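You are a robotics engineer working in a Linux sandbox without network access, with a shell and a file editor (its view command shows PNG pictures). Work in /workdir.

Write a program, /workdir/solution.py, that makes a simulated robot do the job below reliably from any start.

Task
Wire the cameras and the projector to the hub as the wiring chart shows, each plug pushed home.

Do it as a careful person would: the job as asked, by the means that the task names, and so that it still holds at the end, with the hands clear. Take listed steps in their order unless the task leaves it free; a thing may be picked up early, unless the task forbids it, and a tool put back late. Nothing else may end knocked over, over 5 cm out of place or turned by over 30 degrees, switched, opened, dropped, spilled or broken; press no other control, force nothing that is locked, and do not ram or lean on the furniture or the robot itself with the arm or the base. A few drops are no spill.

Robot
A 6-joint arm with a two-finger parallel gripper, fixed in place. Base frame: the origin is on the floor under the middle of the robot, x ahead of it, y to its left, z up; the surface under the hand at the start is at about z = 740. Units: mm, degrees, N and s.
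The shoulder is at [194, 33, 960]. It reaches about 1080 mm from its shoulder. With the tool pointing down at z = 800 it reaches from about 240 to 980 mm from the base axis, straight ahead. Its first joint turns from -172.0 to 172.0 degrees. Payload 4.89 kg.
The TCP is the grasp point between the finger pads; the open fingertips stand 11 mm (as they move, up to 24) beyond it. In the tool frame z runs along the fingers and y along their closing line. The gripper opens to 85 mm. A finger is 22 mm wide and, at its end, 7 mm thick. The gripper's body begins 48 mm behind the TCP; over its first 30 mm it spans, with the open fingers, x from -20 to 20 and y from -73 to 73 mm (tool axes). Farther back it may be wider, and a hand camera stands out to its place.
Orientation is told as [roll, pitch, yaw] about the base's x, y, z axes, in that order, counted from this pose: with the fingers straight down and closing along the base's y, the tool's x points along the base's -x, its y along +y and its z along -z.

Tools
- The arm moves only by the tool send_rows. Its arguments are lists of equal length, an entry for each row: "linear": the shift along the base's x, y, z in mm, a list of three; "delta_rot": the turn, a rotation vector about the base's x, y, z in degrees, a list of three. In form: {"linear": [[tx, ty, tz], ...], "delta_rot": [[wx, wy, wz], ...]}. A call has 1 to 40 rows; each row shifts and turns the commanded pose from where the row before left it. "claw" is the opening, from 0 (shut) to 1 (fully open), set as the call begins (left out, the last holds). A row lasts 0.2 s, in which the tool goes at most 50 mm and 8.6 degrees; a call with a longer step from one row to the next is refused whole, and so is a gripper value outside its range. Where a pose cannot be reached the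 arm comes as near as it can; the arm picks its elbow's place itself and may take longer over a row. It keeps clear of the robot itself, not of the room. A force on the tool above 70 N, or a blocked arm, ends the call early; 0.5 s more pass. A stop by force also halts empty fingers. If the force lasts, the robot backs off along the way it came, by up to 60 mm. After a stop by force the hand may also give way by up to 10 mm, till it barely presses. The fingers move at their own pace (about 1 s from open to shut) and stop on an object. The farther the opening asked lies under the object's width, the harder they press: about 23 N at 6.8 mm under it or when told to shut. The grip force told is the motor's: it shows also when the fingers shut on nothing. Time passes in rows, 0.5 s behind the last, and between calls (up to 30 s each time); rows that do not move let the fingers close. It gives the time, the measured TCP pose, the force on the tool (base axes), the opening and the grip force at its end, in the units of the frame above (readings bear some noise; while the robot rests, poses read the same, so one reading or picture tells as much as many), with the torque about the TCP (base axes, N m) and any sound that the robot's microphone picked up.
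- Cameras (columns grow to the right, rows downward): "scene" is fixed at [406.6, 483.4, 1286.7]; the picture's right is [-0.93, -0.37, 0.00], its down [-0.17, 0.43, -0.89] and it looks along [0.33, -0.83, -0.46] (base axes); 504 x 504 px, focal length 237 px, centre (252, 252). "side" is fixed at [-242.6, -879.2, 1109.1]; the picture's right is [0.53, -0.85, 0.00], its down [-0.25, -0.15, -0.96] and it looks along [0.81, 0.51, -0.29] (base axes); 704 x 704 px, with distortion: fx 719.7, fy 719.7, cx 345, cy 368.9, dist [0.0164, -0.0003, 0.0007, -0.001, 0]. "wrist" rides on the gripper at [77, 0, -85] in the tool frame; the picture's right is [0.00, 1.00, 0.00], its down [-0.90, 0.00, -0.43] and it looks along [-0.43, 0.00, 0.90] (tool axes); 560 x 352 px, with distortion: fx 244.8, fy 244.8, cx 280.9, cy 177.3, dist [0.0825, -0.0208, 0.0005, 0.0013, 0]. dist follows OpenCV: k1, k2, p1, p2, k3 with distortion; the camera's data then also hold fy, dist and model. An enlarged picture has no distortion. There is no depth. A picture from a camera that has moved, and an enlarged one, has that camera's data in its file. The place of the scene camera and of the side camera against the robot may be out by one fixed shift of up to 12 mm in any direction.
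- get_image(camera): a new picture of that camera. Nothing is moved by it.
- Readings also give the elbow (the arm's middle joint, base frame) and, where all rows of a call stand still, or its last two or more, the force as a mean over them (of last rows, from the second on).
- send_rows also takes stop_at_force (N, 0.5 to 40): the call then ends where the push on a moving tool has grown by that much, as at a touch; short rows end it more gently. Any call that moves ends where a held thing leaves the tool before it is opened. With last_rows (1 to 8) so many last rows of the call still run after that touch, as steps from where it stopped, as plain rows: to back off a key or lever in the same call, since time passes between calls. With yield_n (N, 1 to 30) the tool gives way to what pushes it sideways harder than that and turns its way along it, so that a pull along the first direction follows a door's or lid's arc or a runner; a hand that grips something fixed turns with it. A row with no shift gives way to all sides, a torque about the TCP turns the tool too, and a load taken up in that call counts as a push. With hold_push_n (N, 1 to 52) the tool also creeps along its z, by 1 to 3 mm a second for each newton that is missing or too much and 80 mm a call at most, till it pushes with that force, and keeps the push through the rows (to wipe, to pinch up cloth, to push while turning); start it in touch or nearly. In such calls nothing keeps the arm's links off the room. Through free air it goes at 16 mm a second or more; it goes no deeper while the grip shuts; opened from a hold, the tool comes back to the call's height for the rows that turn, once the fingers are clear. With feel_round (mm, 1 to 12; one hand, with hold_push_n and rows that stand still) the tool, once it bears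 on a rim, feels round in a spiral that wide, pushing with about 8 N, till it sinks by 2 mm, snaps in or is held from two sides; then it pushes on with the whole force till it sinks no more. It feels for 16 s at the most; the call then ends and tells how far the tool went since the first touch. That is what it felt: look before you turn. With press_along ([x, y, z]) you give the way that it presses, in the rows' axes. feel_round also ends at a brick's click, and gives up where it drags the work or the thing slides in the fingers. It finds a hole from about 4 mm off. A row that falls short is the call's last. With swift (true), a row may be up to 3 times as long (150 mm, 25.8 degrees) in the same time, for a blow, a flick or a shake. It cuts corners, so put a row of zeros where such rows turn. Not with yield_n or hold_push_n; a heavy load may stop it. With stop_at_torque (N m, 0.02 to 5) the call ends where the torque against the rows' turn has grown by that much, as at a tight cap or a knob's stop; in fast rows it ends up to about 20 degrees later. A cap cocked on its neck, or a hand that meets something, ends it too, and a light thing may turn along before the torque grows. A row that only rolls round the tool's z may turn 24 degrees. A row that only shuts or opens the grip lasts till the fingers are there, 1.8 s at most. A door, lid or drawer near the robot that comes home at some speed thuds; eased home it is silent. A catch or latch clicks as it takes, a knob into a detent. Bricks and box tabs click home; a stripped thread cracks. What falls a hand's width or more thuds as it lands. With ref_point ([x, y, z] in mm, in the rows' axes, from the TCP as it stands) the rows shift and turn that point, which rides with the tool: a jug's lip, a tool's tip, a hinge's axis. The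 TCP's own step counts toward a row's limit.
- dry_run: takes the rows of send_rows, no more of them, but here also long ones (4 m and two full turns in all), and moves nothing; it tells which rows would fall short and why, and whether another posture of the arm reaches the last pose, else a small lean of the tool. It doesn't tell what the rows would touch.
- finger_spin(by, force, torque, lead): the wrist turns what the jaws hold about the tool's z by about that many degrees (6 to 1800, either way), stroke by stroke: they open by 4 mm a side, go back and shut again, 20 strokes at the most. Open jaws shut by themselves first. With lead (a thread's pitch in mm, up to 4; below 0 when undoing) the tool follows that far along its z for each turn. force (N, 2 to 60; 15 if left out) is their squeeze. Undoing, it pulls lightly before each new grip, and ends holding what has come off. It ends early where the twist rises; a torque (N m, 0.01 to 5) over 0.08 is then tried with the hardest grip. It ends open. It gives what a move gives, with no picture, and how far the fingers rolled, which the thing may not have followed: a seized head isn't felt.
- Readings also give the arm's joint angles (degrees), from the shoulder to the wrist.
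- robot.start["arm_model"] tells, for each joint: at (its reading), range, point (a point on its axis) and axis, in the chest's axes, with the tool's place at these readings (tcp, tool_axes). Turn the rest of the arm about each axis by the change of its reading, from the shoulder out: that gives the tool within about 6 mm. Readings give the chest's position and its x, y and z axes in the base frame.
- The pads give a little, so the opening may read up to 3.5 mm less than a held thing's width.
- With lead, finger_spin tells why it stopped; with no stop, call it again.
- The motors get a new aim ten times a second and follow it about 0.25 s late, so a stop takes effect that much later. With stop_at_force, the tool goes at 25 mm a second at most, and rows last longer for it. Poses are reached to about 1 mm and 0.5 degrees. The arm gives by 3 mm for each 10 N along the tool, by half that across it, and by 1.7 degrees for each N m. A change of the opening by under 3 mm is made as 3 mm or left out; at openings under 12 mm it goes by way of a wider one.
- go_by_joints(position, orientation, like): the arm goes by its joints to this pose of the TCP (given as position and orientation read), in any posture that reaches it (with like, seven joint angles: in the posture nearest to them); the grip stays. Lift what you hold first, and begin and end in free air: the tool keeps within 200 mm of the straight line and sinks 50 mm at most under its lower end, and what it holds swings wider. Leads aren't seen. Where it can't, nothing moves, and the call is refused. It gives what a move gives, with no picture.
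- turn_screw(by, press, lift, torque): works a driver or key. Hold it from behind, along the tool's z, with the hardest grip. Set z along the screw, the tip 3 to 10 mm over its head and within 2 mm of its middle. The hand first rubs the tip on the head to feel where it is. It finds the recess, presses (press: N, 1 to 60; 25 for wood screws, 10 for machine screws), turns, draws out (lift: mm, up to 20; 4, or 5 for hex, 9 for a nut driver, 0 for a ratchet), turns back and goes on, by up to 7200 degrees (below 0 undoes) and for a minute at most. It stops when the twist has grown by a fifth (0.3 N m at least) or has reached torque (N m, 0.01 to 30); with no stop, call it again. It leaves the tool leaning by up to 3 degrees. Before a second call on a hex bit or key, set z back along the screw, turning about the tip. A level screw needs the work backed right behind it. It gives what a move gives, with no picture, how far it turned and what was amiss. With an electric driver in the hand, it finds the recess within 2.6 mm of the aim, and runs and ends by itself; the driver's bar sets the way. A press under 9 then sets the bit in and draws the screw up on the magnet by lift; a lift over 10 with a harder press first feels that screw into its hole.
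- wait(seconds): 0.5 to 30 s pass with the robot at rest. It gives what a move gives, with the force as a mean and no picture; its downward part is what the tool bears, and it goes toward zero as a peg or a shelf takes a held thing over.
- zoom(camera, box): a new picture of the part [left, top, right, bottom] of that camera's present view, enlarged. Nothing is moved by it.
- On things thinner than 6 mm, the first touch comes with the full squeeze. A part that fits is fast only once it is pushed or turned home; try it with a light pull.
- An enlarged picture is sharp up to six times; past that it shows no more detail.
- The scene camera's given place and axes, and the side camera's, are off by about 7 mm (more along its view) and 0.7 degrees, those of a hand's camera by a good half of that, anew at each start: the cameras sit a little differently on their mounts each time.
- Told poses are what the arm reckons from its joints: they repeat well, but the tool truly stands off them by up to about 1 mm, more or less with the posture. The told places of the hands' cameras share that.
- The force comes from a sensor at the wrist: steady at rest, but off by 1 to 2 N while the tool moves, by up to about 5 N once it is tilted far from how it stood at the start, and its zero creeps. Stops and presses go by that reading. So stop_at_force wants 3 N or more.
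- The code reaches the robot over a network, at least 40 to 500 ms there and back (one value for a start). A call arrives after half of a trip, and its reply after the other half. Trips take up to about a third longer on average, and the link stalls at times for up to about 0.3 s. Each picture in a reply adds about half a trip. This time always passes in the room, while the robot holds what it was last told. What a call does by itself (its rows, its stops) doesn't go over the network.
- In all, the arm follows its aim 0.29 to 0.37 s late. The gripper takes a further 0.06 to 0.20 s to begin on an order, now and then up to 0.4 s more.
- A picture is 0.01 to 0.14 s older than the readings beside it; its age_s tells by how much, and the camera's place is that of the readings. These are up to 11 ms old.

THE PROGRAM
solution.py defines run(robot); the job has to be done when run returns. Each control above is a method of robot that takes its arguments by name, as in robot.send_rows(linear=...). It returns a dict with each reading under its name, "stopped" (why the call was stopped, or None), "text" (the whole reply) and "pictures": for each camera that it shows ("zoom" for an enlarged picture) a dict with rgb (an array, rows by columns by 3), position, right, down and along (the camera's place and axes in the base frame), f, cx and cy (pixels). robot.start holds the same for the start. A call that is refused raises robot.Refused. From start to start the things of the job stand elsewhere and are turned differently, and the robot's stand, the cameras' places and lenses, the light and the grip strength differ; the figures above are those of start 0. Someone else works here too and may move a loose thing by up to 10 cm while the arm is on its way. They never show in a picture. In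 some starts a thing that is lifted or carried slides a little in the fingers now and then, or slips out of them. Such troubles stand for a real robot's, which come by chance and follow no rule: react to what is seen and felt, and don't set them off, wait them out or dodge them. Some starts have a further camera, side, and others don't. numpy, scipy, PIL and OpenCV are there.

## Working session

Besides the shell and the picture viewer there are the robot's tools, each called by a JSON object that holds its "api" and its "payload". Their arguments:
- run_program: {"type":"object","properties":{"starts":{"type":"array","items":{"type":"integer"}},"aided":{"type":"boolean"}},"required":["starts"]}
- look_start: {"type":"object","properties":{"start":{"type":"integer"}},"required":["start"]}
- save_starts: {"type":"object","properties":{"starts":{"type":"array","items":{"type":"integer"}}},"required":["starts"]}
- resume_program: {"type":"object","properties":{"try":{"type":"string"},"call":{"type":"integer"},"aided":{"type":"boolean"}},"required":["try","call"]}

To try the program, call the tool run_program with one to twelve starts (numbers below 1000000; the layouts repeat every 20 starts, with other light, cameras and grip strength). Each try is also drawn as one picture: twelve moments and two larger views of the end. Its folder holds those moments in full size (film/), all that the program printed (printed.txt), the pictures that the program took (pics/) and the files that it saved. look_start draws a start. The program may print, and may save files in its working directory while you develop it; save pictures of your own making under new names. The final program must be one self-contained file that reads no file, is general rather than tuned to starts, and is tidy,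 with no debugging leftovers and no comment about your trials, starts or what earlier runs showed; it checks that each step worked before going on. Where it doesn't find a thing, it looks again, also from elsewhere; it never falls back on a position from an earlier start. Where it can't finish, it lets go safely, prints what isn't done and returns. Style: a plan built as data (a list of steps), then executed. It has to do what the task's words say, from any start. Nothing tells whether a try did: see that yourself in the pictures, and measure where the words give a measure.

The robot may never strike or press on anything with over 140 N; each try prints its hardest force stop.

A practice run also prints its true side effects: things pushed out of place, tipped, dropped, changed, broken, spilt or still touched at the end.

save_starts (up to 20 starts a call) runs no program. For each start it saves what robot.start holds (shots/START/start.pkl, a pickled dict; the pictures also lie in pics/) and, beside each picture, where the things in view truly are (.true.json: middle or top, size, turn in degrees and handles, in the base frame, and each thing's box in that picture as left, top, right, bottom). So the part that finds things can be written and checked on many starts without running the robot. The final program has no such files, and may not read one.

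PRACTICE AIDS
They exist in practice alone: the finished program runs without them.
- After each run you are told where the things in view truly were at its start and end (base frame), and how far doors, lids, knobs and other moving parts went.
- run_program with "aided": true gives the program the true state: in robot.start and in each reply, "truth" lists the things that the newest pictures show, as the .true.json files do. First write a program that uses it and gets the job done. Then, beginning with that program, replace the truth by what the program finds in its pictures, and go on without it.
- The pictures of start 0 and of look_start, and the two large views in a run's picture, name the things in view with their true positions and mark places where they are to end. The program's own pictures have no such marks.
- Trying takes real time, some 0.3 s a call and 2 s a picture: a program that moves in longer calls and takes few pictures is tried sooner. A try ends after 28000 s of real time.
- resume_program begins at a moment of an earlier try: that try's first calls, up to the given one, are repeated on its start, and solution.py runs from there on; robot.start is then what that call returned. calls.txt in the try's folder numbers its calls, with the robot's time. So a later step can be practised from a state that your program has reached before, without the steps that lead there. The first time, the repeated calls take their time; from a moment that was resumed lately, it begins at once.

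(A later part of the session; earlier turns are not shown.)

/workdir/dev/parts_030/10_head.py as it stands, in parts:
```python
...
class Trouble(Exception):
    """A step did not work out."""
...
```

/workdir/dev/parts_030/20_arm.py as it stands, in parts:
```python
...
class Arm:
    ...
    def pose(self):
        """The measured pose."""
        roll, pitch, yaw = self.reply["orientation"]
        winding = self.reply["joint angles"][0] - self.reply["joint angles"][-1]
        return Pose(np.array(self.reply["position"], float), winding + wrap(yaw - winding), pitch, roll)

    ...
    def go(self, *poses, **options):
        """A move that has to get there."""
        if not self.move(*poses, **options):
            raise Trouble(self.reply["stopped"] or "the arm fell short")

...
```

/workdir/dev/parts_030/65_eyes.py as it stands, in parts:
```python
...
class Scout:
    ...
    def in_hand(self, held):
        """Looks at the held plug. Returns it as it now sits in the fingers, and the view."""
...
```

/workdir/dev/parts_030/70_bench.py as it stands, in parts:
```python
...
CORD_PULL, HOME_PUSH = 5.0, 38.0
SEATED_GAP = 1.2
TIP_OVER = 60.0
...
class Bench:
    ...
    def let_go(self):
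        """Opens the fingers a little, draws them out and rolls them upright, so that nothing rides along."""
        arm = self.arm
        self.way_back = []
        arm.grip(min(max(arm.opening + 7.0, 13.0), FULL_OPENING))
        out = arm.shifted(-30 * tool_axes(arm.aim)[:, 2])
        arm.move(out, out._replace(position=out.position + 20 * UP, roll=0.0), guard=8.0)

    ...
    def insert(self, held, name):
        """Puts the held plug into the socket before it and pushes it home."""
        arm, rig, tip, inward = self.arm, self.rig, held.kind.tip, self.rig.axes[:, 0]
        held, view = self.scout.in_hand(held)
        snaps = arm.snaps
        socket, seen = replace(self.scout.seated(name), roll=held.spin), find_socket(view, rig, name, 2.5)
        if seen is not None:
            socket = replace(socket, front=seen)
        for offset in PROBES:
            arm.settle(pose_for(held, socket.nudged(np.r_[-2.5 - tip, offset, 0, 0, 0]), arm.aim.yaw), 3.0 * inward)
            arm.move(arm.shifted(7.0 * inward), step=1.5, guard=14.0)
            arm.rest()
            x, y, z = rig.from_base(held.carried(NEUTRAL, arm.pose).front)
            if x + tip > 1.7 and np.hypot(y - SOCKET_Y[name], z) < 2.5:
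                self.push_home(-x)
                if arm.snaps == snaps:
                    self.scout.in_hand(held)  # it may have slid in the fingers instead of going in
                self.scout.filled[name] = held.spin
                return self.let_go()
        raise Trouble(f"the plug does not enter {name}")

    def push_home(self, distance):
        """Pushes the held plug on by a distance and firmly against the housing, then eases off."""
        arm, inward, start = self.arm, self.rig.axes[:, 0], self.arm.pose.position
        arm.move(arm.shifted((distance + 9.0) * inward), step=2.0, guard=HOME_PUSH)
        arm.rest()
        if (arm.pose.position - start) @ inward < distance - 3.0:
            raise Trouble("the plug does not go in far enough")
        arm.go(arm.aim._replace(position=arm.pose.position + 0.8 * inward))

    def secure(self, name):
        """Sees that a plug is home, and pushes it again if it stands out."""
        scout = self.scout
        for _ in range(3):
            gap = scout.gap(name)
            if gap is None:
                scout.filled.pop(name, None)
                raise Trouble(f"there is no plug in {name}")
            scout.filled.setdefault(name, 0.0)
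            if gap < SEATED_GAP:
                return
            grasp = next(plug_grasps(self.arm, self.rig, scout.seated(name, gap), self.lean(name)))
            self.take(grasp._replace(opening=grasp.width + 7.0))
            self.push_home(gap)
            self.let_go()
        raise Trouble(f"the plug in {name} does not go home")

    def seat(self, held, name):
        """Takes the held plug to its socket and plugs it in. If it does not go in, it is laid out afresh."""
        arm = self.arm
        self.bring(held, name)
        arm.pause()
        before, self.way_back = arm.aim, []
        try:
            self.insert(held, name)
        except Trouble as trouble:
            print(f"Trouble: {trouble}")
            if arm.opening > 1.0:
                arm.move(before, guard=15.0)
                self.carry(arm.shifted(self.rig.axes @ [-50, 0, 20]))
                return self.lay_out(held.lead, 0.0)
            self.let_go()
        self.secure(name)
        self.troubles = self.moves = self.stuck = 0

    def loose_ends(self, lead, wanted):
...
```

```bash
cd /workdir && python3 - <<'E'
def sub(f,a,b):
    s=open(f).read(); assert s.count(a)==1,(f,a,s.count(a)); open(f,'w').write(s.replace(a,b))
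B='dev/parts/70_bench.py'
sub(B,'SEATED_GAP = 1.2','SEATED_GAP = 0.7')
sub(B,'''        """Puts the held plug into the socket before it and pushes it home."""
''','''        """Puts the held plug into the socket before it and lets go. Returns whether it was felt to go home."""
''')
sub(B,'''                self.push_home(-x)
                if arm.snaps == snaps:
                    self.scout.in_hand(held)  # it may have slid in the fingers instead of going in
                self.scout.filled[name] = held.spin
                return self.let_go()
''','''                felt_home = self.push_home(-x)
                if arm.snaps == snaps:
                    self.scout.in_hand(held)  # it may have slid in the fingers instead of going in
                self.scout.filled[name] = held.spin
                self.let_go()
                return felt_home
''')
sub(B,'''        """Pushes the held plug on by a distance and firmly against the housing, then eases off."""
''','''        """Pushes the held plug on by a distance, firmly, and eases off. Returns whether it went all the way."""
''')
sub(B,'''        if (arm.pose.position - start) @ inward < distance - 3.0:
            raise Trouble("the plug does not go in far enough")
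        arm.go(arm.aim._replace(position=arm.pose.position + 0.8 * inward))
''','''        beyond = (arm.pose.position - start) @ inward - distance
        if beyond < -3.0:
            raise Trouble("the plug does not go in far enough")
        arm.go(arm.aim._replace(position=arm.pose.position + 0.8 * inward))
        return beyond > 0.6  # the pads give by more than that
''')
sub(B,'''    def secure(self, name):
        """Sees that a plug is home, and pushes it again if it stands out."""
''','''    def secure(self, name, in_doubt=False):
        """Sees that a plug is home, and pushes it again if it stands out or is in doubt."""
''')
sub(B,'''            if gap < SEATED_GAP:
                return
''','''            if gap < SEATED_GAP and not in_doubt:
                return
''')
sub(B,'''            self.push_home(gap)
            self.let_go()
''','''            self.push_home(gap)
            self.let_go()
            in_doubt = False
''')
sub(B,'''        before, self.way_back = arm.aim, []
        try:
            self.insert(held, name)
''','''        before, felt_home, self.way_back = arm.aim, False, []
        try:
            felt_home = self.insert(held, name)
''')
sub(B,'''        self.secure(name)
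        self.troubles = self.moves = self.stuck = 0
''','''        self.secure(name, in_doubt=not felt_home)
        self.troubles = self.moves = self.stuck = 0
''')
E
sed -n '/    def insert/,/    def loose_ends/p' dev/parts/70_bench.py; grep -B12 -A3 '\[459 ' runs/030_start204/log.txt | cut -c1-140 | head -30
```

```text
    def insert(self, held, name):
        """Puts the held plug into the socket before it and lets go. Returns whether it was felt to go home."""
        arm, rig, tip, inward = self.arm, self.rig, held.kind.tip, self.rig.axes[:, 0]
        held, view = self.scout.in_hand(held)
        snaps = arm.snaps
        socket, seen = replace(self.scout.seated(name), roll=held.spin), find_socket(view, rig, name, 2.5)
        if seen is not None:
            socket = replace(socket, front=seen)
        for offset in PROBES:
            arm.settle(pose_for(held, socket.nudged(np.r_[-2.5 - tip, offset, 0, 0, 0]), arm.aim.yaw), 3.0 * inward)
            arm.move(arm.shifted(7.0 * inward), step=1.5, guard=14.0)
            arm.rest()
            x, y, z = rig.from_base(held.carried(NEUTRAL, arm.pose).front)
            if x + tip > 1.7 and np.hypot(y - SOCKET_Y[name], z) < 2.5:
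                felt_home = self.push_home(-x)
                if arm.snaps == snaps:
                    self.scout.in_hand(held)  # it may have slid in the fingers instead of going in
                self.scout.filled[name] = held.spin
                self.let_go()
                return felt_home
        raise Trouble(f"the plug does not enter {name}")

    def push_home(self, distance):
        """Pushes the held plug on by a distance, firmly, and eases off. Returns whether it went all the way."""
        arm, inward, start = self.arm, self.rig.axes[:, 0], self.arm.pose.position
        arm.move(arm.shifted((distance + 9.0) * inward), step=2.0, guard=HOME_PUSH)
        arm.rest()
        beyond = (arm.pose.position - start) @ inward - distance
        if beyond < -3.0:
            raise Trouble("the plug does not go in far enough")
        arm.go(arm.aim._replace(position=arm.pose.position + 0.8 * inward))
        return beyond > 0.6  # the pads give by more than that

    def secure(self, name, in_doubt=False):
        """Sees that a plug is home, and pushes it again if it stands out or is in doubt."""
        scout = self.scout
        for _ in range(3):
            gap = scout.gap(name)
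            if gap is None:
                scout.filled.pop(name, None)
                raise Trouble(f"there is no plug in {name}")
            scout.filled.setdefault(name, 0.0)
            if gap < SEATED_GAP and not in_doubt:
                return
            grasp = next(plug_grasps(self.arm, self.rig, scout.seated(name, gap), self.lean(name)))
            self.take(grasp._replace(opening=grasp.width + 7.0))
            self.push_home(gap)
            self.let_go()
            in_doubt = False
        raise Trouble(f"the plug in {name} does not go home")

    def seat(self, held, name):
        """Takes the held plug to its socket and plugs it in. If it does not go in, it is laid out afresh."""
        arm = self.arm
        self.bring(held, name)
        arm.pause()
        before, felt_home, self.way_back = arm.aim, False, []
        try:
            felt_home = self.insert(held, name)
        except Trouble as trouble:
            print(f"Trouble: {trouble}")
            if arm.opening > 1.0:
                arm.move(before, guard=15.0)
                self.carry(arm.shifted(self.rig.axes @ [-50, 0, 20]))
                return self.lay_out(held.lead, 0.0)
            self.let_go()
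        self.secure(name, in_doubt=not felt_home)
        self.troubles = self.moves = self.stuck = 0

    def loose_ends(self, lead, wanted):
     fit green([-178.8, -191.4, 25.8] y-110 p1.6 r-4.0) 0.54
     fit green([-177.5, -189.3, 34.7] y-111 p-3.1 r112.5) 0.48
     fit green([-178.4, -190.2, 25.2] y-110 p-2.3 r49.1) 0.67
     fit green([-178.5, -190.9, 23.7] y-110 p5.5 r-50.0) 0.63
[442 847s] inspect green([-178.7, -190.7, 7.3] y-109 p4.6 r10.0)
[442 847s] least_crowded [-181.6, -187.8, 28.7] y-109 p5 r10 open 27 crowd 0.000
     . 446 send [-180.94, -188.28, 27.37] [9.6, 4.5, -109.7] F [-0.4, -0.3, 0.9] w 27.2 stopped in row 9: the force on the tool changed by a
[450 863s] take [-181.6, -187.8, 28.7] y-109 p5 r10 open 27 felt -0.68 w 17.6
[450 863s] pick green([17.99, 0.0, -22.06] y0.0 p-0.1 r-0.1)
[457 884s] bring F [-0.4, -0.9, 0.8]
     fit green([-28.9, -95.6, 44.7] y-0 p1.6 r-8.0) 0.50
     fit green([-29.9, -95.5, 44.5] y-0 p-9.4 r-10.9) 0.34
[459 885s] in_hand TROUBLE the plug has slid in the fingers
[459 885s] insert TROUBLE the plug has slid in the fingers
     . 467 send [-207.8, -183.02, 27.77] [0.0, 0.0, -127.2] F [-0.1, -0.4, 0.5] w 17.6 stopped in row 3: the force on the tool changed by as
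[470 914s] lay_out RELOCATED ('green', 0.0) at [-208.0, -183.0, 78.0]
[479 927s] survey 
```

```bash
cd /workdir; ls; ls dev dev/parts; wc -l dev/parts/*.py; diff -r dev/parts dev/parts_030
```

```text
dev
pics
runs
shots
solution.py
start0
dev:
base.py
build.sh
case.txt
drift.py
geo.py
ld.py
m1.py
m2.py
m3.py
maps.py
mont.py
parts
parts_012
parts_016
parts_020
parts_021
parts_024
parts_027
parts_028
parts_030
pic_of.py
sum.sh
t_cov.py
t_hand.py
t_insp.py
t_insp1.py
t_insp2.py
t_insp3.py
t_reach.py
t_rig.py
t_roll.py
t_white.py
v1.py
v2.py
v3.py
v4.py
v5.py
v6.py
v7.py
x_collect.py
x_debug.py
x_fail.py
x_hang.py
x_resume.py
x_run1.py
x_t1.py
x_t2.py
x_t3.py
x_t4.py
x_t5.py
x_t6.py

dev/parts:
10_head.py
20_arm.py
30_rig.py
40_leads.py
50_hand.py
60_survey.py
65_eyes.py
70_bench.py
80_plan.py
  164 dev/parts/10_head.py
  154 dev/parts/20_arm.py
  136 dev/parts/30_rig.py
  348 dev/parts/40_leads.py
  109 dev/parts/50_hand.py
   91 dev/parts/60_survey.py
  133 dev/parts/65_eyes.py
  405 dev/parts/70_bench.py
   40 dev/parts/80_plan.py
 1580 total
diff -r dev/parts/70_bench.py dev/parts_030/70_bench.py
7c7
< SEATED_GAP = 0.7
---
> SEATED_GAP = 1.2
261c261
<         """Puts the held plug into the socket before it and lets go. Returns whether it was felt to go home."""
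---
>         """Puts the held plug into the socket before it and pushes it home."""
274c274
<                 felt_home = self.push_home(-x)
---
>                 self.push_home(-x)
278,279c278
<                 self.let_go()
<                 return felt_home
---
>                 return self.let_go()
283c282
<         """Pushes the held plug on by a distance, firmly, and eases off. Returns whether it went all the way."""
---
>         """Pushes the held plug on by a distance and firmly against the housing, then eases off."""
287,288c286
<         beyond = (arm.pose.position - start) @ inward - distance
<         if beyond < -3.0:
---
>         if (arm.pose.position - start) @ inward < distance - 3.0:
291d288
<         return beyond > 0.6  # the pads give by more than that
293,294c290,291
<     def secure(self, name, in_doubt=False):
<         """Sees that a plug is home, and pushes it again if it stands out or is in doubt."""
---
>     def secure(self, name):
>         """Sees that a plug is home, and pushes it again if it stands out."""
302c299
<             if gap < SEATED_GAP and not in_doubt:
---
>             if gap < SEATED_GAP:
308d304
<             in_doubt = False
316c312
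<         before, felt_home, self.way_back = arm.aim, False, []
---
>         before, self.way_back = arm.aim, []
318c314
<             felt_home = self.insert(held, name)
---
>             self.insert(held, name)
326c322
<         self.secure(name, in_doubt=not felt_home)
---
>         self.secure(name)
```

```bash
cd /workdir; cat dev/parts/10_head.py dev/parts/80_plan.py; cat dev/x_debug.py; cat dev/build.sh
```

```text
"""Wire the scan rig: plug six leads into the cameras, the projector and the hub.

The hand camera finds the rig, calibrates itself on the sockets and finds the plugs.
A plan of steps is then built from the wiring chart and carried out.
Units are mm, degrees and N; places are in the base frame unless said otherwise.
"""
from collections import namedtuple
from dataclasses import dataclass, replace
from functools import lru_cache, partial
from operator import itemgetter

import cv2
import numpy as np
from scipy import ndimage
from scipy.optimize import least_squares
from scipy.spatial.transform import Rotation

# ---------------------------------------------------------------- the job

# The wiring chart: lead, device socket, hub socket.
CHART = [
    ("blue", "CAMERA A DATA", "HUB DATA A"),
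    ("yellow", "CAMERA A SYNC", "HUB SYNC A"),
    ("white", "PROJECTOR VIDEO", "HUB VIDEO"),
    ("red", "PROJECTOR POWER", "HUB POWER"),
    ("green", "CAMERA B DATA", "HUB DATA B"),
    ("purple", "CAMERA B SYNC", "HUB SYNC B"),
]

# A kind of plug: its body's width and height, its metal tip's length, width and height.
Kind = namedtuple("Kind", "width height tip tip_width tip_height")
DATA, VIDEO = Kind(17, 11, 8.5, 12, 4.5), Kind(20, 12, 8.5, 14, 4.5)
POWER, SYNC = Kind(12, 12, 9, 5.5, 5.5), Kind(11, 11, 14, 3.5, 3.5)
KIND = {"blue": DATA, "green": DATA, "white": VIDEO, "red": POWER, "yellow": SYNC, "purple": SYNC}
BODY, BEVEL, SLEEVE, CORD, CORD_WIDTH = 28.0, 2.4, 9.0, 380.0, 4.0

# The rig as it is built. Rig axes: x into the sockets, y along the rail to the left, z up.
SOCKET_Y = {
    "CAMERA B SYNC": -134, "CAMERA B DATA": -96,
    "HUB SYNC B": 0, "HUB DATA B": 38, "HUB POWER": 76,
    "HUB VIDEO": 114, "HUB SYNC A": 152, "HUB DATA A": 190,
    "PROJECTOR POWER": 288, "PROJECTOR VIDEO": 332,
    "CAMERA A SYNC": 426, "CAMERA A DATA": 464,
}
ENDS = {lead: (device, hub) for lead, device, hub in CHART}
SOCKET_LEAD = {name: lead for lead, ends in ENDS.items() for name in ends}
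SOCKET_KIND = {name: KIND[lead] for name, lead in SOCKET_LEAD.items()}
# Housings: right end, left end, depth.
HOUSINGS = [(-153, -77, 56), (-30, 220, 66), (256, 364, 76), (407, 483, 56)]
SOCKET_HEIGHT, HOUSING_HEIGHT = 45.0, 78.0
RIG_MIDDLE = 165.0
TABLE_Z = 740.0

# ---------------------------------------------------------------- geometry

UP = np.array([0.0, 0.0, 1.0])
TOOL_DOWN = np.diag([-1.0, 1.0, -1.0])


class Trouble(Exception):
    """A step did not work out."""


def wrap(angle):
    return (angle + 180.0) % 360.0 - 180.0


def heading(yaw):
    return np.array([np.cos(np.radians(yaw)), np.sin(np.radians(yaw)), 0.0])


def yaw_of(vector):
    return float(np.degrees(np.arctan2(vector[1], vector[0])))


def unit(vector):
    return vector / max(np.linalg.norm(vector), 1e-9)


def lattice(*spans):
    """All combinations of the values in the spans, as points."""
    return np.stack(np.meshgrid(*spans, indexing="ij"), -1).reshape(-1, len(spans))


def turned(roll, pitch, yaw):
    return Rotation.from_euler("xyz", [roll, pitch, yaw], degrees=True).as_matrix()


class View:
    """A picture with its camera. `mount` corrects the told camera: shift and turn in its own axes."""

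    def __init__(self, picture, mount=None):
        self.picture = picture
        self.rgb = np.ascontiguousarray(picture["rgb"])
        self.size = np.array(self.rgb.shape[1::-1])
        self.focal = np.array([picture["f"], picture.get("fy", picture["f"])], float)
        self.centre = np.array([picture["cx"], picture["cy"]], float) - 0.5
        self.dist = np.array(picture.get("dist", np.zeros(5)), float)
        self.origin = np.array(picture["position"], float)
        self.axes = np.array([picture["right"], picture["down"], picture["along"]], float)
        if mount is not None:
            self.origin = self.origin + mount[:3] @ self.axes
            self.axes = Rotation.from_rotvec(mount[3:], degrees=True).as_matrix() @ self.axes

    def project(self, points):
        """Pixels of points; what lies behind or far beside the camera lands outside the picture."""
        local = (np.asarray(points, float) - self.origin) @ self.axes.T
        depth = np.maximum(local[..., 2], 1e-3)
        x, y = local[..., 0] / depth, local[..., 1] / depth
        k1, k2, p1, p2, k3 = self.dist
        r2 = np.minimum(x * x + y * y, 3.0)
        gain = 1 + r2 * (k1 + r2 * (k2 + r2 * k3))
        x, y = np.clip(x, -9, 9), np.clip(y, -9, 9)
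        u = x * gain + 2 * p1 * x * y + p2 * (r2 + 2 * x * x)
        v = y * gain + 2 * p2 * x * y + p1 * (r2 + 2 * y * y)
        return np.stack([u, v], -1) * self.focal + self.centre

    def rays(self, pixels):
        flat = ((np.asarray(pixels, float) - self.centre) / self.focal).reshape(-1, 1, 2)
        flat = cv2.undistortPoints(flat, np.eye(3), self.dist).reshape(-1, 2)
        return np.c_[flat, np.ones(len(flat))] @ self.axes

    def on_plane(self, pixels, point, normal=UP):
        rays = self.rays(pixels)
        return self.origin + rays * ((point - self.origin) @ normal / (rays @ normal))[:, None]

    def sample(self, image, points, how=cv2.INTER_LINEAR):
        """The values of an image of this view at a grid of points; 0 outside the picture."""
        pixels = self.project(points).astype(np.float32)
        return cv2.remap(image, pixels[..., 0], pixels[..., 1], how)

    def free_of_hand(self):
        """1 where the open hand does not show in a picture of the hand camera, else 0."""
        u, v = np.meshgrid(*((np.arange(n) - c) / f for n, c, f in zip(self.size, self.centre, self.focal)))
        side = np.abs(u)
        finger = (v > 0.13) & (side > 0.33) & (v > 0.85 * (side - 0.45))
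        return (~(finger | (v > 0.62))).astype(np.float32)


@dataclass
class Rig:
    """Where the rig stands: the hub's rightmost socket and the way into the sockets."""
    origin: np.ndarray
    yaw: float

    @property
    def axes(self):
        return turned(0, 0, self.yaw)

    @property
    def table(self):
        return self.origin[2] - SOCKET_HEIGHT

    def to_base(self, points):
        return self.origin + np.asarray(points, float) @ self.axes.T

    def from_base(self, points):
        return (np.asarray(points, float) - self.origin) @ self.axes

    def above_table(self, x, y, height):
        return self.to_base([x, y, height - SOCKET_HEIGHT])

    def socket(self, name):
        return self.to_base([0, SOCKET_Y[name], 0])


# ---------------------------------------------------------------- the plan

Step = namedtuple("Step", "action arguments", defaults=((),))


def build_plan():
    """The steps of the job.

    A lead that is plugged in at both ends lies in a loop over the table in front of its sockets, so the leads
    under that loop have to be gone before. Yellow and green each lie under the other's loop: yellow is first
    taken away by its hub end, and finished once green is done.
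    """
    camera_end, hub_end = ENDS["yellow"]
    return [
        Step(Bench.find_rig),
        Step(Bench.connect, ENDS["red"]),
        Step(Bench.connect, ENDS["white"]),
        Step(Bench.connect, (hub_end,)),
        Step(Bench.connect, ENDS["purple"]),
        Step(Bench.connect, ENDS["green"]),
        Step(Bench.connect_if_under, ("blue", "yellow")),
        Step(Bench.connect, (camera_end,)),
        Step(Bench.connect, ENDS["blue"]),
        Step(Bench.confirm, tuple(reversed(SOCKET_Y))),
        Step(Bench.withdraw),
    ]


def run(robot):
    bench = Bench(robot)
    for step in build_plan():
        bench.attempt(step.action, bench, *step.arguments)
        if bench.rig is None:
            break
    if bench.unconfirmed:
        print("Not done: no plug was seen to be home in " + ", ".join(bench.unconfirmed))
    else:
        print("Done: all twelve plugs are home.")


# ======== debugging (not part of the final file)
import pickle, time as _time
_st={'n':0,'bench':None}
def _r(a,n=1): return np.round(np.asarray(a,float),n).tolist()
def _pl(p,rig=True):
    if p is None: return 'None'
    R=_st['bench'].rig
    if rig: return '%s(%s y%.0f p%.1f r%.1f)'%(p.lead,_r(R.from_base(p.middle)+[0,0,45]),wrap(p.yaw-R.yaw),p.pitch,p.roll)
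    return '%s(%s y%.1f p%.1f r%.1f)'%(p.lead,_r(p.front,2),p.yaw,p.pitch,p.roll)
_log=open('log.txt','w')
def D(*a):
    b=_st['bench']; print('[%d %.0fs]'%(_st['n'],b.arm.reply['time_s'] if b else 0),*a,file=_log,flush=True)
class _Spy:
    def __init__(s,r): s._r=r; s.start=r.start; s.Refused=r.Refused
    def __getattr__(s,k):
        f=getattr(s._r,k)
        def g(**kw):
            r=f(**kw); _st['n']+=1; b=_st['bench']
            if b is not None and b.rig is not None and k in('send_rows','wait') and (_st.get('v') or r['stopped']):
                R=b.rig; print('     .',_st['n'],k[:4],_r(R.from_base(r['position'])+[0,0,45],2),_r(np.array(r['orientation'])-[0,0,R.yaw]),'F',_r(np.array(r['contact_force'])@R.axes),'w',r['grip_width'],(r['stopped'] or '')[:110],file=_log,flush=True)
            t=r.get('text','')
            for line in t.split('\n'):
                if any(w in line.lower() for w in('sound','click','thud','heard')): D('TEXT',line)
            return r
        return g
def _wrap(cls,name,show,verbose=False):
    if not hasattr(cls,name): return
    f=getattr(cls,name)
    def g(self,*a,**k):
        old=_st.get('v'); _st['v']=verbose or old
        try: r=f(self,*a,**k)
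        except Trouble as e:
            D(name,'TROUBLE',e); raise
        finally: _st['v']=old
        t=show(self,a,r)
        if t is not None: D(name,t)
        return r
    setattr(cls,name,g)
_PAL=np.array([[0,0,0],[120,140,160],[50,50,50]]+[{'blue':[0,0,255],'green':[0,200,0],'white':[255,255,255],'red':[255,0,0],'yellow':[255,220,0],'purple':[190,0,255]}[k] for k in KIND],np.uint8)
def _survey(b,a,r):
    cv2.imwrite('map_%04d.png'%_st['n'],_PAL[b.table.labels][:,:,::-1]); return ''
def _xy(p): return _r(_st['bench'].rig.from_base(p)+[0,0,45],0)
def _g(r):
    R=_st['bench'].rig
    return 'None' if r is None else '%s y%.0f p%.0f r%.0f open %.0f'%(_r(R.from_base(r.pose.position)+[0,0,45]),r.pose.yaw-R.yaw,r.pose.pitch,r.pose.roll,r.opening)
_wrap(Scout,'survey',_survey)
_wrap(Bench,'find_rig',lambda b,a,r:(pickle.dump(dict(origin=b.rig.origin,yaw=b.rig.yaw,mount=b.arm.mount),open('rig.pkl','wb')),'%s %.2f %s'%(_r(b.rig.origin),b.rig.yaw,_r(b.arm.mount,2)))[1])
_wrap(Bench,'loose_ends',lambda b,a,r:' '.join(_pl(p)+'>'+n for p,n in r))
_wrap(Scout,'inspect',lambda b,a,r:_pl(r[0]))
_wrap(Bench,'least_crowded',lambda b,a,r:None if (r is None and getattr(a[1],'func',0) is cord_crowding) else _g(r)+(' crowd %.3f'%a[1](r) if r else ''))
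_wrap(Bench,'take',lambda b,a,r:'%s felt %.2f w %.1f'%(_g(a[0]),r-b.rig.table,b.arm.opening))
_wrap(Bench,'pick',lambda b,a,r:_pl(r,False))
_wrap(Scout,'in_hand',lambda b,a,r:_pl(r[0],False))
_wrap(Bench,'lifted_way',lambda b,a,r:'%s room %.0f'%(_xy(a[0]),b.scout.table.values_at(b.scout.table.room(_st['lead']),a[0])))
_pi=Bench.plug_in
def _pi2(b,lead,w):
    _st['lead']=lead; return _pi(b,lead,w)
Bench.plug_in=_pi2
_wrap(Bench,'lay_out',lambda b,a,r:'RELOCATED %s at %s'%(a,_xy(b.arm.aim.position)))
_wrap(Bench,'pull_out',lambda b,a,r:None)
_wrap(Bench,'bring',lambda b,a,r:'F %s'%_r(b.arm.force@b.rig.axes))
_wrap(Bench,'insert',lambda b,a,r:a[1],True)
_wrap(Bench,'put_back',lambda b,a,r:'')
_rc=raised_to_cord
def raised_to_cord(t,l,g,c):
    r=_rc(t,l,g,c); D("cord width",round(under_fingers(t,l,g)[0],2),"lift",round(r.pose.position[2]-g.pose.position[2])); return r
_wrap(Scout,'gap',lambda b,a,r:'%s %s'%(a[0],None if r is None else round(r,2)))
_fp,_fs=fit_plug,find_socket
def fit_plug(S,g,*a,**k):
    r=_fp(S,g,*a,**k); print('     fit',_pl(r[0]),'%.2f'%r[1],file=_log)
    if len({id(c.view) for c in S})==1:
        v=S[0].view; im=v.rgb.copy(); pts=np.vstack([c.edges(v,r[0])[0] for c in S])
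        for u in v.project(r[0].to_base(pts)): cv2.circle(im,tuple(np.round(u*8).astype(int)),8,(255,0,255),-1,cv2.LINE_AA,3)
        cv2.imwrite('fit_%04d.png'%_st['n'],im[:,:,::-1])
    return r
def find_socket(v,rig,name,*a):
    r=_fs(v,rig,name,*a)
    if _st['bench'].rig is not None: D('socket',name,None if r is None else _r(rig.from_base(r)[1:]-[SOCKET_Y[name],0],2))
    return r
_init=Bench.__init__
def _i(self,robot):
    _init(self,_Spy(robot)); _st['bench']=self
Bench.__init__=_i
_wd=Bench.withdraw
def _wd2(b):
    b.scout.survey(); _wd(b)
Bench.withdraw=_wd2
#!/bin/bash
cd /workdir; cat dev/parts/*.py "$@" > solution.py; python3 -c "import ast;ast.parse(open('solution.py').read())"
```

```bash
cd /workdir; cat dev/parts/70_bench.py
```

```text
# ---------------------------------------------------------------- handling the leads

CARRY_HEIGHT = 100.0
CORD_PULL, HOME_PUSH = 5.0, 38.0
SEATED_GAP = 0.7
TIP_OVER = 60.0
LOOP_DEPTH = 165.0
# Offsets (left, up) at which a socket is tried.
PROBES = [(0, 0.2), (0, 1.0), (0, -1.0), (0, 0), (0.9, 0), (-0.9, 0), (0, 2.2), (0, -2.2)]

# A place to lay a plug, and how good it is.
Spot = namedtuple("Spot", "place score")


class Bench:
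    """The work at the rig."""

    def __init__(self, robot):
        self.arm = Arm(robot)
        self.rig = None
        self.scout = None
        self.way_back = []
        self.troubles = 0  # since the last plug went home
        self.moves = 0  # of the lead in work, since then
        self.stuck = 0  # troubles since the last such move
        self.unconfirmed = list(SOCKET_Y)

    def attempt(self, action, *arguments):
        """Runs an action. If it does not work out, says why, lets go safely and returns False."""
        try:
            action(*arguments)
        except (Trouble, self.arm.robot.Refused) as trouble:
            print(f"Trouble: {trouble}")
            self.put_back()
            return False
        return True

    # ---- taking and letting go

    def has_room(self, grasp):
        return clearance(self.rig, grasp.pose, grasp.opening, self.scout.filled) > 2.5

    def least_crowded(self, grasps, measure):
        """The first of the grasps that no cord is in the way of or, the more has failed, one that brushes cords."""
        best, least = None, min(0.01 * 4 ** self.troubles, 0.5)
        for grasp in filter(self.has_room, grasps):
            share = measure(grasp)
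            if share < 0.002:
                return grasp
            if share < least:
                best, least = grasp, share
        return best

    def take(self, grasp):
        """Goes down along the fingers and shuts them. Returns the table's height as they felt it."""
        arm, table = self.arm, self.rig.table
        along = tool_axes(grasp.pose)[:, 2]

        def short_by(distance):
            return grasp.pose._replace(position=grasp.pose.position - distance * along)

        def left():
            arm.rest()
            return (grasp.pose.position - arm.pose.position) @ along

        arm.go(short_by((grasp.pose.position[2] - arm.aim.position[2]) / along[2]), opening=grasp.opening)
        arm.move(short_by(3.0), guard=6.0)
        if left() > 6.5:
            raise Trouble("something is in the fingers' way")
        if hand_points(grasp.pose, grasp.opening)[:, 2].min() > table + 1.5:
            arm.go(grasp.pose)
        elif not arm.move(short_by(-3.0), step=0.7, guard=4.0):
            touch = left()
            felt = hand_points(short_by(touch), grasp.opening)[:, 2].min()
            table = felt if abs(felt - table) < 1.5 else table
            # A rolled hand lifts its lower finger off the table as it shuts.
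            arm.go(short_by(touch + (1.0 if grasp.width > CORD_WIDTH and abs(grasp.pose.roll) < 10 else 0.0)))
        arm.grip(0.0)
        if not 0.4 * grasp.width < arm.opening < grasp.width + 2.0:
            raise Trouble(f"the fingers shut to {arm.opening:.1f} mm instead of {grasp.width:.0f} mm")
        self.way_back = [arm.aim._replace(position=arm.aim.position - along)]
        return table

    def pick(self, plug, grasp):
        """Takes a plug. Returns it as it is held, or None if it is not held by its narrow sides."""
        plug = replace(plug, front=plug.front + (self.take(grasp) - self.rig.table) * UP)
        held = plug.carried(self.arm.pose, NEUTRAL)
        if self.arm.opening < plug.kind.width - 1.2:
            return None
        return Plug(plug.lead, held.front * [1, 0, 1], 0.0, held.pitch, held.tilt if held.is_flat else held.roll)

    def carry(self, *poses):
        """Moves what is held through the poses, without pulling hard on its cord."""
        arm = self.arm
        unloaded = arm.force
        for pose in poses:
            pose = arm.within_reach(pose)
            self.way_back.append(arm.aim)
            for _ in range(3):
                arrived = arm.move(pose, step=CARRY, guard=CORD_PULL)
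                if not arrived:
                    arm.rest()
                if arm.opening < 1.0:
                    raise Trouble("the lead has slipped out of the fingers")
                if arrived or np.linalg.norm(arm.force - unloaded) > CORD_PULL - 1.5:
                    break
            if not arrived:
                raise Trouble("the lead is caught, or the arm cannot get there")

    def let_go(self):
        """Opens the fingers a little, draws them out and rolls them upright, so that nothing rides along."""
        arm = self.arm
        self.way_back = []
        arm.grip(min(max(arm.opening + 7.0, 13.0), FULL_OPENING))
        out = arm.shifted(-30 * tool_axes(arm.aim)[:, 2])
        arm.move(out, out._replace(position=out.position + 20 * UP, roll=0.0), guard=8.0)

    def put_back(self):
        """After a trouble: takes what is still held back to where it came from, and lets go."""
        for pose in self.way_back[::-1]:
            if self.arm.opening > 1.0:
                self.arm.move(pose, step=CARRY, guard=CORD_PULL + 3)
        self.let_go()

    # ---- moving a lead about

    def tether(self, lead):
        """Where the cord leaves the lead's seated plug, or None if both ends are loose."""
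        names = [name for name in self.scout.filled if SOCKET_LEAD[name] == lead]
        return self.scout.seated(names[0]).to_base([-BODY - SLEEVE, 0, 0]) if names else None

    def free_spot(self, lead, anchor, near, far, favoured):
        """The place on the table with most room, about between `near` and `far` from an anchor."""
        table = self.scout.table
        distance = np.linalg.norm((table.places - anchor)[..., :2], axis=-1)
        score = np.minimum(table.room(lead), 60.0)
        score -= 0.4 * np.maximum(near - distance, 0) + np.maximum(distance - far, 0)
        score -= 0.06 * np.linalg.norm(table.places - favoured, axis=-1)
        return Spot(table.places[np.unravel_index(score.argmax(), score.shape)], score.max())

    def landing(self, name):
        """Where to lay the other end of a loose lead when one end goes into this socket."""
        lead = SOCKET_LEAD[name]
        side = np.sign(np.mean([SOCKET_Y[end] for end in ENDS[lead]]) - SOCKET_Y[name])
        favoured = self.rig.above_table(-200, SOCKET_Y[name] + 260 * side, 0)
        return self.free_spot(lead, self.rig.socket(name), 260, 350, favoured)

    def rising(self):
        """The pose at carrying height straight over the hand's present place."""
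        return Pose(np.r_[self.arm.aim.position[:2], self.rig.table + CARRY_HEIGHT], self.arm.aim.yaw)

    def lifted_way(self, spot, goal, hanging=CORD):
        """The way to a goal on which a loose lead is lifted clear, and laid out from a spot toward the goal."""
        start, onward = self.rising(), unit((goal.position - spot) * [1, 1, 0])
        course = goal.yaw + wrap(yaw_of(onward) - goal.yaw)
        over = np.r_[(spot + 30 * onward)[:2], self.rig.table + hanging + 25]
        top = over + 90 * UP
        return [start, Pose(np.r_[(0.6 * start.position + 0.4 * top)[:2], top[2]], (start.yaw + course) / 2),
                Pose(top, course), Pose(over, course), Pose(0.4 * over + 0.6 * goal.position + 65 * UP, course), goal]

    def tethered_way(self, tether, goal, slack=CORD):
        """The way to a goal on which the slack of a lead that is plugged in at one end stays off the table."""
        rig, start = self.rig, self.rising()
        way = [start]
        for share in (0.25, 0.5, 0.75):
            place = start.position + share * (goal.position - start.position)
            x, y, _ = rig.from_base(place)
            height = np.sqrt(max((0.71 * slack) ** 2 - np.sum((place - tether)[:2] ** 2), 0))
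            way.append(Pose(rig.above_table(min(x, -100), y, np.clip(height, CARRY_HEIGHT, 200)),
                            start.yaw + share * (goal.yaw - start.yaw)))
        return way + [goal]

    def lay_out(self, lead, length, on_edge=False):
        """Lays a lead so that a loose plug lies free and flat. The lead is held `length` mm from that plug."""
        arm, rig, here = self.arm, self.rig, self.arm.aim.position
        tether = self.tether(lead)
        if tether is None:
            favoured = rig.above_table(-180, rig.from_base(here)[1], 0)
            other_end = self.free_spot(lead, here, 60, 240, favoured).place
            spot = self.free_spot(lead, other_end, 220, 300, favoured).place
            if length >= CORD / 2:
                length = 0.0  # held about its middle, it is laid with both ends trailing
        else:
            side = np.sign(rig.from_base(here)[1] - rig.from_base(tether)[1]) * (-1 if self.moves else 1)
            other_end = tether
            spot = self.free_spot(lead, tether, 250, 310, tether + rig.axes @ [-170, 500 * side, 0]).place
        yaw = yaw_of(spot - other_end)
        x, y, z = rig.from_base(spot - (length + BODY / 2 if length else 0.0) * heading(yaw))
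        place = rig.to_base([min(x, -85.0), y, z])
        self.moves, self.stuck = self.moves + 1, 0
        # A plug on its edge is tipped over toward the rig, as the hand leans away from it.
        roll = -TIP_OVER * np.sign(wrap(yaw - rig.yaw)) if on_edge else 0.0
        end = Pose(np.r_[place[:2], rig.table], arm.wound(place, yaw), 0.0, roll)
        end = end._replace(position=end.position + UP * (rig.table + 2.0 - hand_points(end, 22.0)[:, 2].min()))
        goal = Pose(np.r_[place[:2], rig.table + CARRY_HEIGHT + 20], end.yaw)
        way = self.lifted_way if tether is None else self.tethered_way
        self.carry(*way(other_end, goal, CORD - length))
        if on_edge:
            arm.go(goal._replace(roll=roll))
        arm.move(end, guard=CORD_PULL)
        self.let_go()

    def cord_holds(self, lead, rough):
        """Places on the cord, the best first, as (length to the loose plug, point, yaw toward that plug)."""
        table, tether, holds = self.scout.table, self.tether(lead), []
        points, yaws = table.cord(lead)
        if rough is not None:
            trail = follow(points, yaws, rough.to_base([-BODY - SLEEVE, 0, 0]), rough.yaw + 180)
            holds = [(length + SLEEVE, point, way + 180) for length, point, way in trail]
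        elif tether is not None:
            trail = follow(points, yaws, tether, self.rig.yaw + 180)
            holds = [(CORD - length, point, way) for length, point, way in trail]
        wanted = (35, 70, 120)[(self.moves + self.troubles) % 3]
        holds = sorted((hold for hold in holds if 20 < hold[0] < CORD / 2), key=lambda hold: abs(hold[0] - wanted))
        far_out = [tether is None or np.linalg.norm(point - tether) > 130 for point in points]
        holds += [(CORD / 2, point, yaw) for point, yaw in zip(points[far_out], yaws[far_out])]
        return sorted(holds, key=lambda hold: cord_crowding(table, lead, cord_grasp(self.rig, *hold[1:])) > 0.03)

    def pull_out(self, lead, rough):
        """Frees a plug that cannot be taken where it lies, by moving the lead by its cord."""
        arm, rig, scout, looked = self.arm, self.rig, self.scout, []
        for length, point, yaw in self.cord_holds(lead, rough):
            if len(looked) == 4 or any(np.linalg.norm(point - other) < 25 for other in looked):
                continue
            grasp = cord_grasp(rig, point, arm.wound(point, yaw))
            if not self.least_crowded([grasp], partial(cord_crowding, scout.table, lead)):
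                continue
            looked.append(point)
            view, labels = scout.from_above(point, grasp.pose.yaw)
            close = TableMap(rig, [(view, labels)])
            nearest = sorted(zip(*close.cord(lead)), key=lambda entry: np.linalg.norm(entry[0] - point))[:8]
            grasps = [cord_grasp(rig, place, arm.wound(place, yaw + wrap(2 * (way - yaw)) / 2))
                      for place, way in nearest]
            grasp = self.least_crowded(grasps, partial(cord_crowding, close, lead))
            if grasp:
                self.take(raised_to_cord(close, lead, grasp, view.origin))
                return self.lay_out(lead, length)
        raise Trouble(f"the {lead} lead cannot be taken anywhere")

    # ---- plugging in

    def lean(self, name):
        """How far the hand has to lean back to have reach to spare at a socket."""
        for lean in (0.0, 5.0, 10.0, 15.0):
            beyond = Pose(self.rig.to_base([25, SOCKET_Y[name], 20]), self.rig.yaw, -lean)
            if np.allclose(self.arm.within_reach(beyond).position, beyond.position):
                break
        return lean

    def bring(self, held, name):
        """Carries the held plug to just in front of its socket."""
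        rig, tether = self.rig, self.tether(held.lead)
        front = Pose(rig.above_table(-100.0, SOCKET_Y[name], CARRY_HEIGHT), self.arm.wound(rig.socket(name), rig.yaw))
        way = self.lifted_way(self.landing(name).place, front) if tether is None else self.tethered_way(tether, front)
        before = pose_for(held, replace(self.scout.seated(name, held.kind.tip + 8), roll=held.spin), front.yaw)
        self.carry(*way, before._replace(position=before.position + rig.axes @ [-10, 0, 25]), before)

    def insert(self, held, name):
        """Puts the held plug into the socket before it and lets go. Returns whether it was felt to go home."""
        arm, rig, tip, inward = self.arm, self.rig, held.kind.tip, self.rig.axes[:, 0]
        held, view = self.scout.in_hand(held)
        snaps = arm.snaps
        socket, seen = replace(self.scout.seated(name), roll=held.spin), find_socket(view, rig, name, 2.5)
        if seen is not None:
            socket = replace(socket, front=seen)
        for offset in PROBES:
            arm.settle(pose_for(held, socket.nudged(np.r_[-2.5 - tip, offset, 0, 0, 0]), arm.aim.yaw), 3.0 * inward)
            arm.move(arm.shifted(7.0 * inward), step=1.5, guard=14.0)
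            arm.rest()
            x, y, z = rig.from_base(held.carried(NEUTRAL, arm.pose).front)
            if x + tip > 1.7 and np.hypot(y - SOCKET_Y[name], z) < 2.5:
                felt_home = self.push_home(-x)
                if arm.snaps == snaps:
                    self.scout.in_hand(held)  # it may have slid in the fingers instead of going in
                self.scout.filled[name] = held.spin
                self.let_go()
                return felt_home
        raise Trouble(f"the plug does not enter {name}")

    def push_home(self, distance):
        """Pushes the held plug on by a distance, firmly, and eases off. Returns whether it went all the way."""
        arm, inward, start = self.arm, self.rig.axes[:, 0], self.arm.pose.position
        arm.move(arm.shifted((distance + 9.0) * inward), step=2.0, guard=HOME_PUSH)
        arm.rest()
        beyond = (arm.pose.position - start) @ inward - distance
        if beyond < -3.0:
            raise Trouble("the plug does not go in far enough")
        arm.go(arm.aim._replace(position=arm.pose.position + 0.8 * inward))
        return beyond > 0.6  # the pads give by more than that

    def secure(self, name, in_doubt=False):
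        """Sees that a plug is home, and pushes it again if it stands out or is in doubt."""
        scout = self.scout
        for _ in range(3):
            gap = scout.gap(name)
            if gap is None:
                scout.filled.pop(name, None)
                raise Trouble(f"there is no plug in {name}")
            scout.filled.setdefault(name, 0.0)
            if gap < SEATED_GAP and not in_doubt:
                return
            grasp = next(plug_grasps(self.arm, self.rig, scout.seated(name, gap), self.lean(name)))
            self.take(grasp._replace(opening=grasp.width + 7.0))
            self.push_home(gap)
            self.let_go()
            in_doubt = False
        raise Trouble(f"the plug in {name} does not go home")

    def seat(self, held, name):
        """Takes the held plug to its socket and plugs it in. If it does not go in, it is laid out afresh."""
        arm = self.arm
        self.bring(held, name)
        arm.pause()
        before, felt_home, self.way_back = arm.aim, False, []
        try:
            felt_home = self.insert(held, name)
        except Trouble as trouble:
            print(f"Trouble: {trouble}")
            if arm.opening > 1.0:
                arm.move(before, guard=15.0)
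                self.carry(arm.shifted(self.rig.axes @ [-50, 0, 20]))
                return self.lay_out(held.lead, 0.0)
            self.let_go()
        self.secure(name, in_doubt=not felt_home)
        self.troubles = self.moves = self.stuck = 0

    def loose_ends(self, lead, wanted):
        """Pairs loose plugs with the wanted sockets. The best first: lying flat, with the cord left untwisted."""
        free = sorted(set(ENDS[lead]) - set(self.scout.filled), key=SOCKET_Y.get)
        seen = self.scout.table.plugs(lead)
        plugs, spare = seen[:len(free)], seen[len(free):len(free) + 1]
        if len(plugs) == 2:
            left = heading(plugs[0].yaw + 90) + heading(plugs[1].yaw + 90)
            plugs.sort(key=lambda plug: plug.middle @ left)
        pairs = list(zip(plugs, free))
        ends = sorted((pair for pair in pairs if pair[1] in wanted), key=lambda pair: -self.landing(pair[1]).score)
        ends += [(plug, wanted[0]) for plug, name in pairs if name not in wanted]
        return sorted(ends, key=lambda end: end[0].on_edge) + [(plug, wanted[0]) for plug in spare]

    def plug_in(self, lead, wanted):
        """Plugs in one loose end of a lead or, if none can be taken well, moves it to where it can be."""
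        scout = self.scout
        scout.survey((0, 50, -50)[self.troubles % 3])
        ends = self.loose_ends(lead, wanted)
        if self.troubles % 2:
            ends[:2] = ends[:2][::-1]
        time_to_move = self.stuck % 3 == 2
        for rough, name in [] if time_to_move else ends:
            plug, sights = scout.inspect(rough)
            if plug is None or (plug.on_edge and self.moves % 3 == 2):
                continue
            grasp = self.least_crowded(plug_grasps(self.arm, self.rig, plug, self.lean(name)), crowding(plug, sights))
            if grasp is None:
                continue
            held = self.pick(plug, grasp)
            return self.seat(held, name) if held else self.lay_out(lead, 0.0, plug.is_flat)
        self.pull_out(lead, ends[0][0] if ends else None)

    # ---- the steps of the plan

    def find_rig(self):
        self.rig = locate_rig(self.arm)
        self.scout = Scout(self.arm, self.rig)

    def connect(self, *sockets):
        """Fills one or both sockets of a lead."""
        lead = SOCKET_LEAD[sockets[0]]
        self.troubles = self.moves = self.stuck = 0
        while wanted := [name for name in sockets if name not in self.scout.filled]:
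            if self.troubles + self.moves >= 10:
                raise Trouble(f"the {lead} lead could not be plugged in")
            if not self.attempt(self.plug_in, lead, wanted):
                self.troubles, self.stuck = self.troubles + 1, self.stuck + 1

    def connect_if_under(self, lead, other):
        """Connects a lead ahead of its turn if one of its plugs lies where the other lead's loop is going to be."""
        left, right = (SOCKET_Y[name] for name in ENDS[other])
        self.scout.survey()
        for plug in self.scout.table.plugs(lead)[:2]:
            x, y, _ = self.rig.from_base(plug.middle)
            if np.hypot(x / LOOP_DEPTH, (2 * y - left - right) / (abs(left - right) + 2 * BODY)) < 1:
                return self.connect(*ENDS[lead])

    def check(self, sockets):
        """Looks at the sockets, and notes those whose plug is not home."""
        gaps = {name: self.scout.gap(name) for name in sockets}
        self.unconfirmed = [name for name, gap in gaps.items() if gap is None or gap >= SEATED_GAP]

    def confirm(self, *sockets):
        """Looks at the sockets once more. After mending any, it looks at all of them again."""
        self.check(sockets)
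        for _ in range(3):
            if not self.unconfirmed:
                return
            for name in self.unconfirmed:
                self.attempt(self.secure, name)
                self.attempt(self.connect, name)
            self.check(sockets)

    def withdraw(self):
        """Takes the open hand up and away from the rig."""
        position = self.rig.above_table(-170, RIG_MIDDLE, 300)
        self.scout.fly(Pose(position, self.arm.wound(position, self.rig.yaw)), FULL_OPENING)
```

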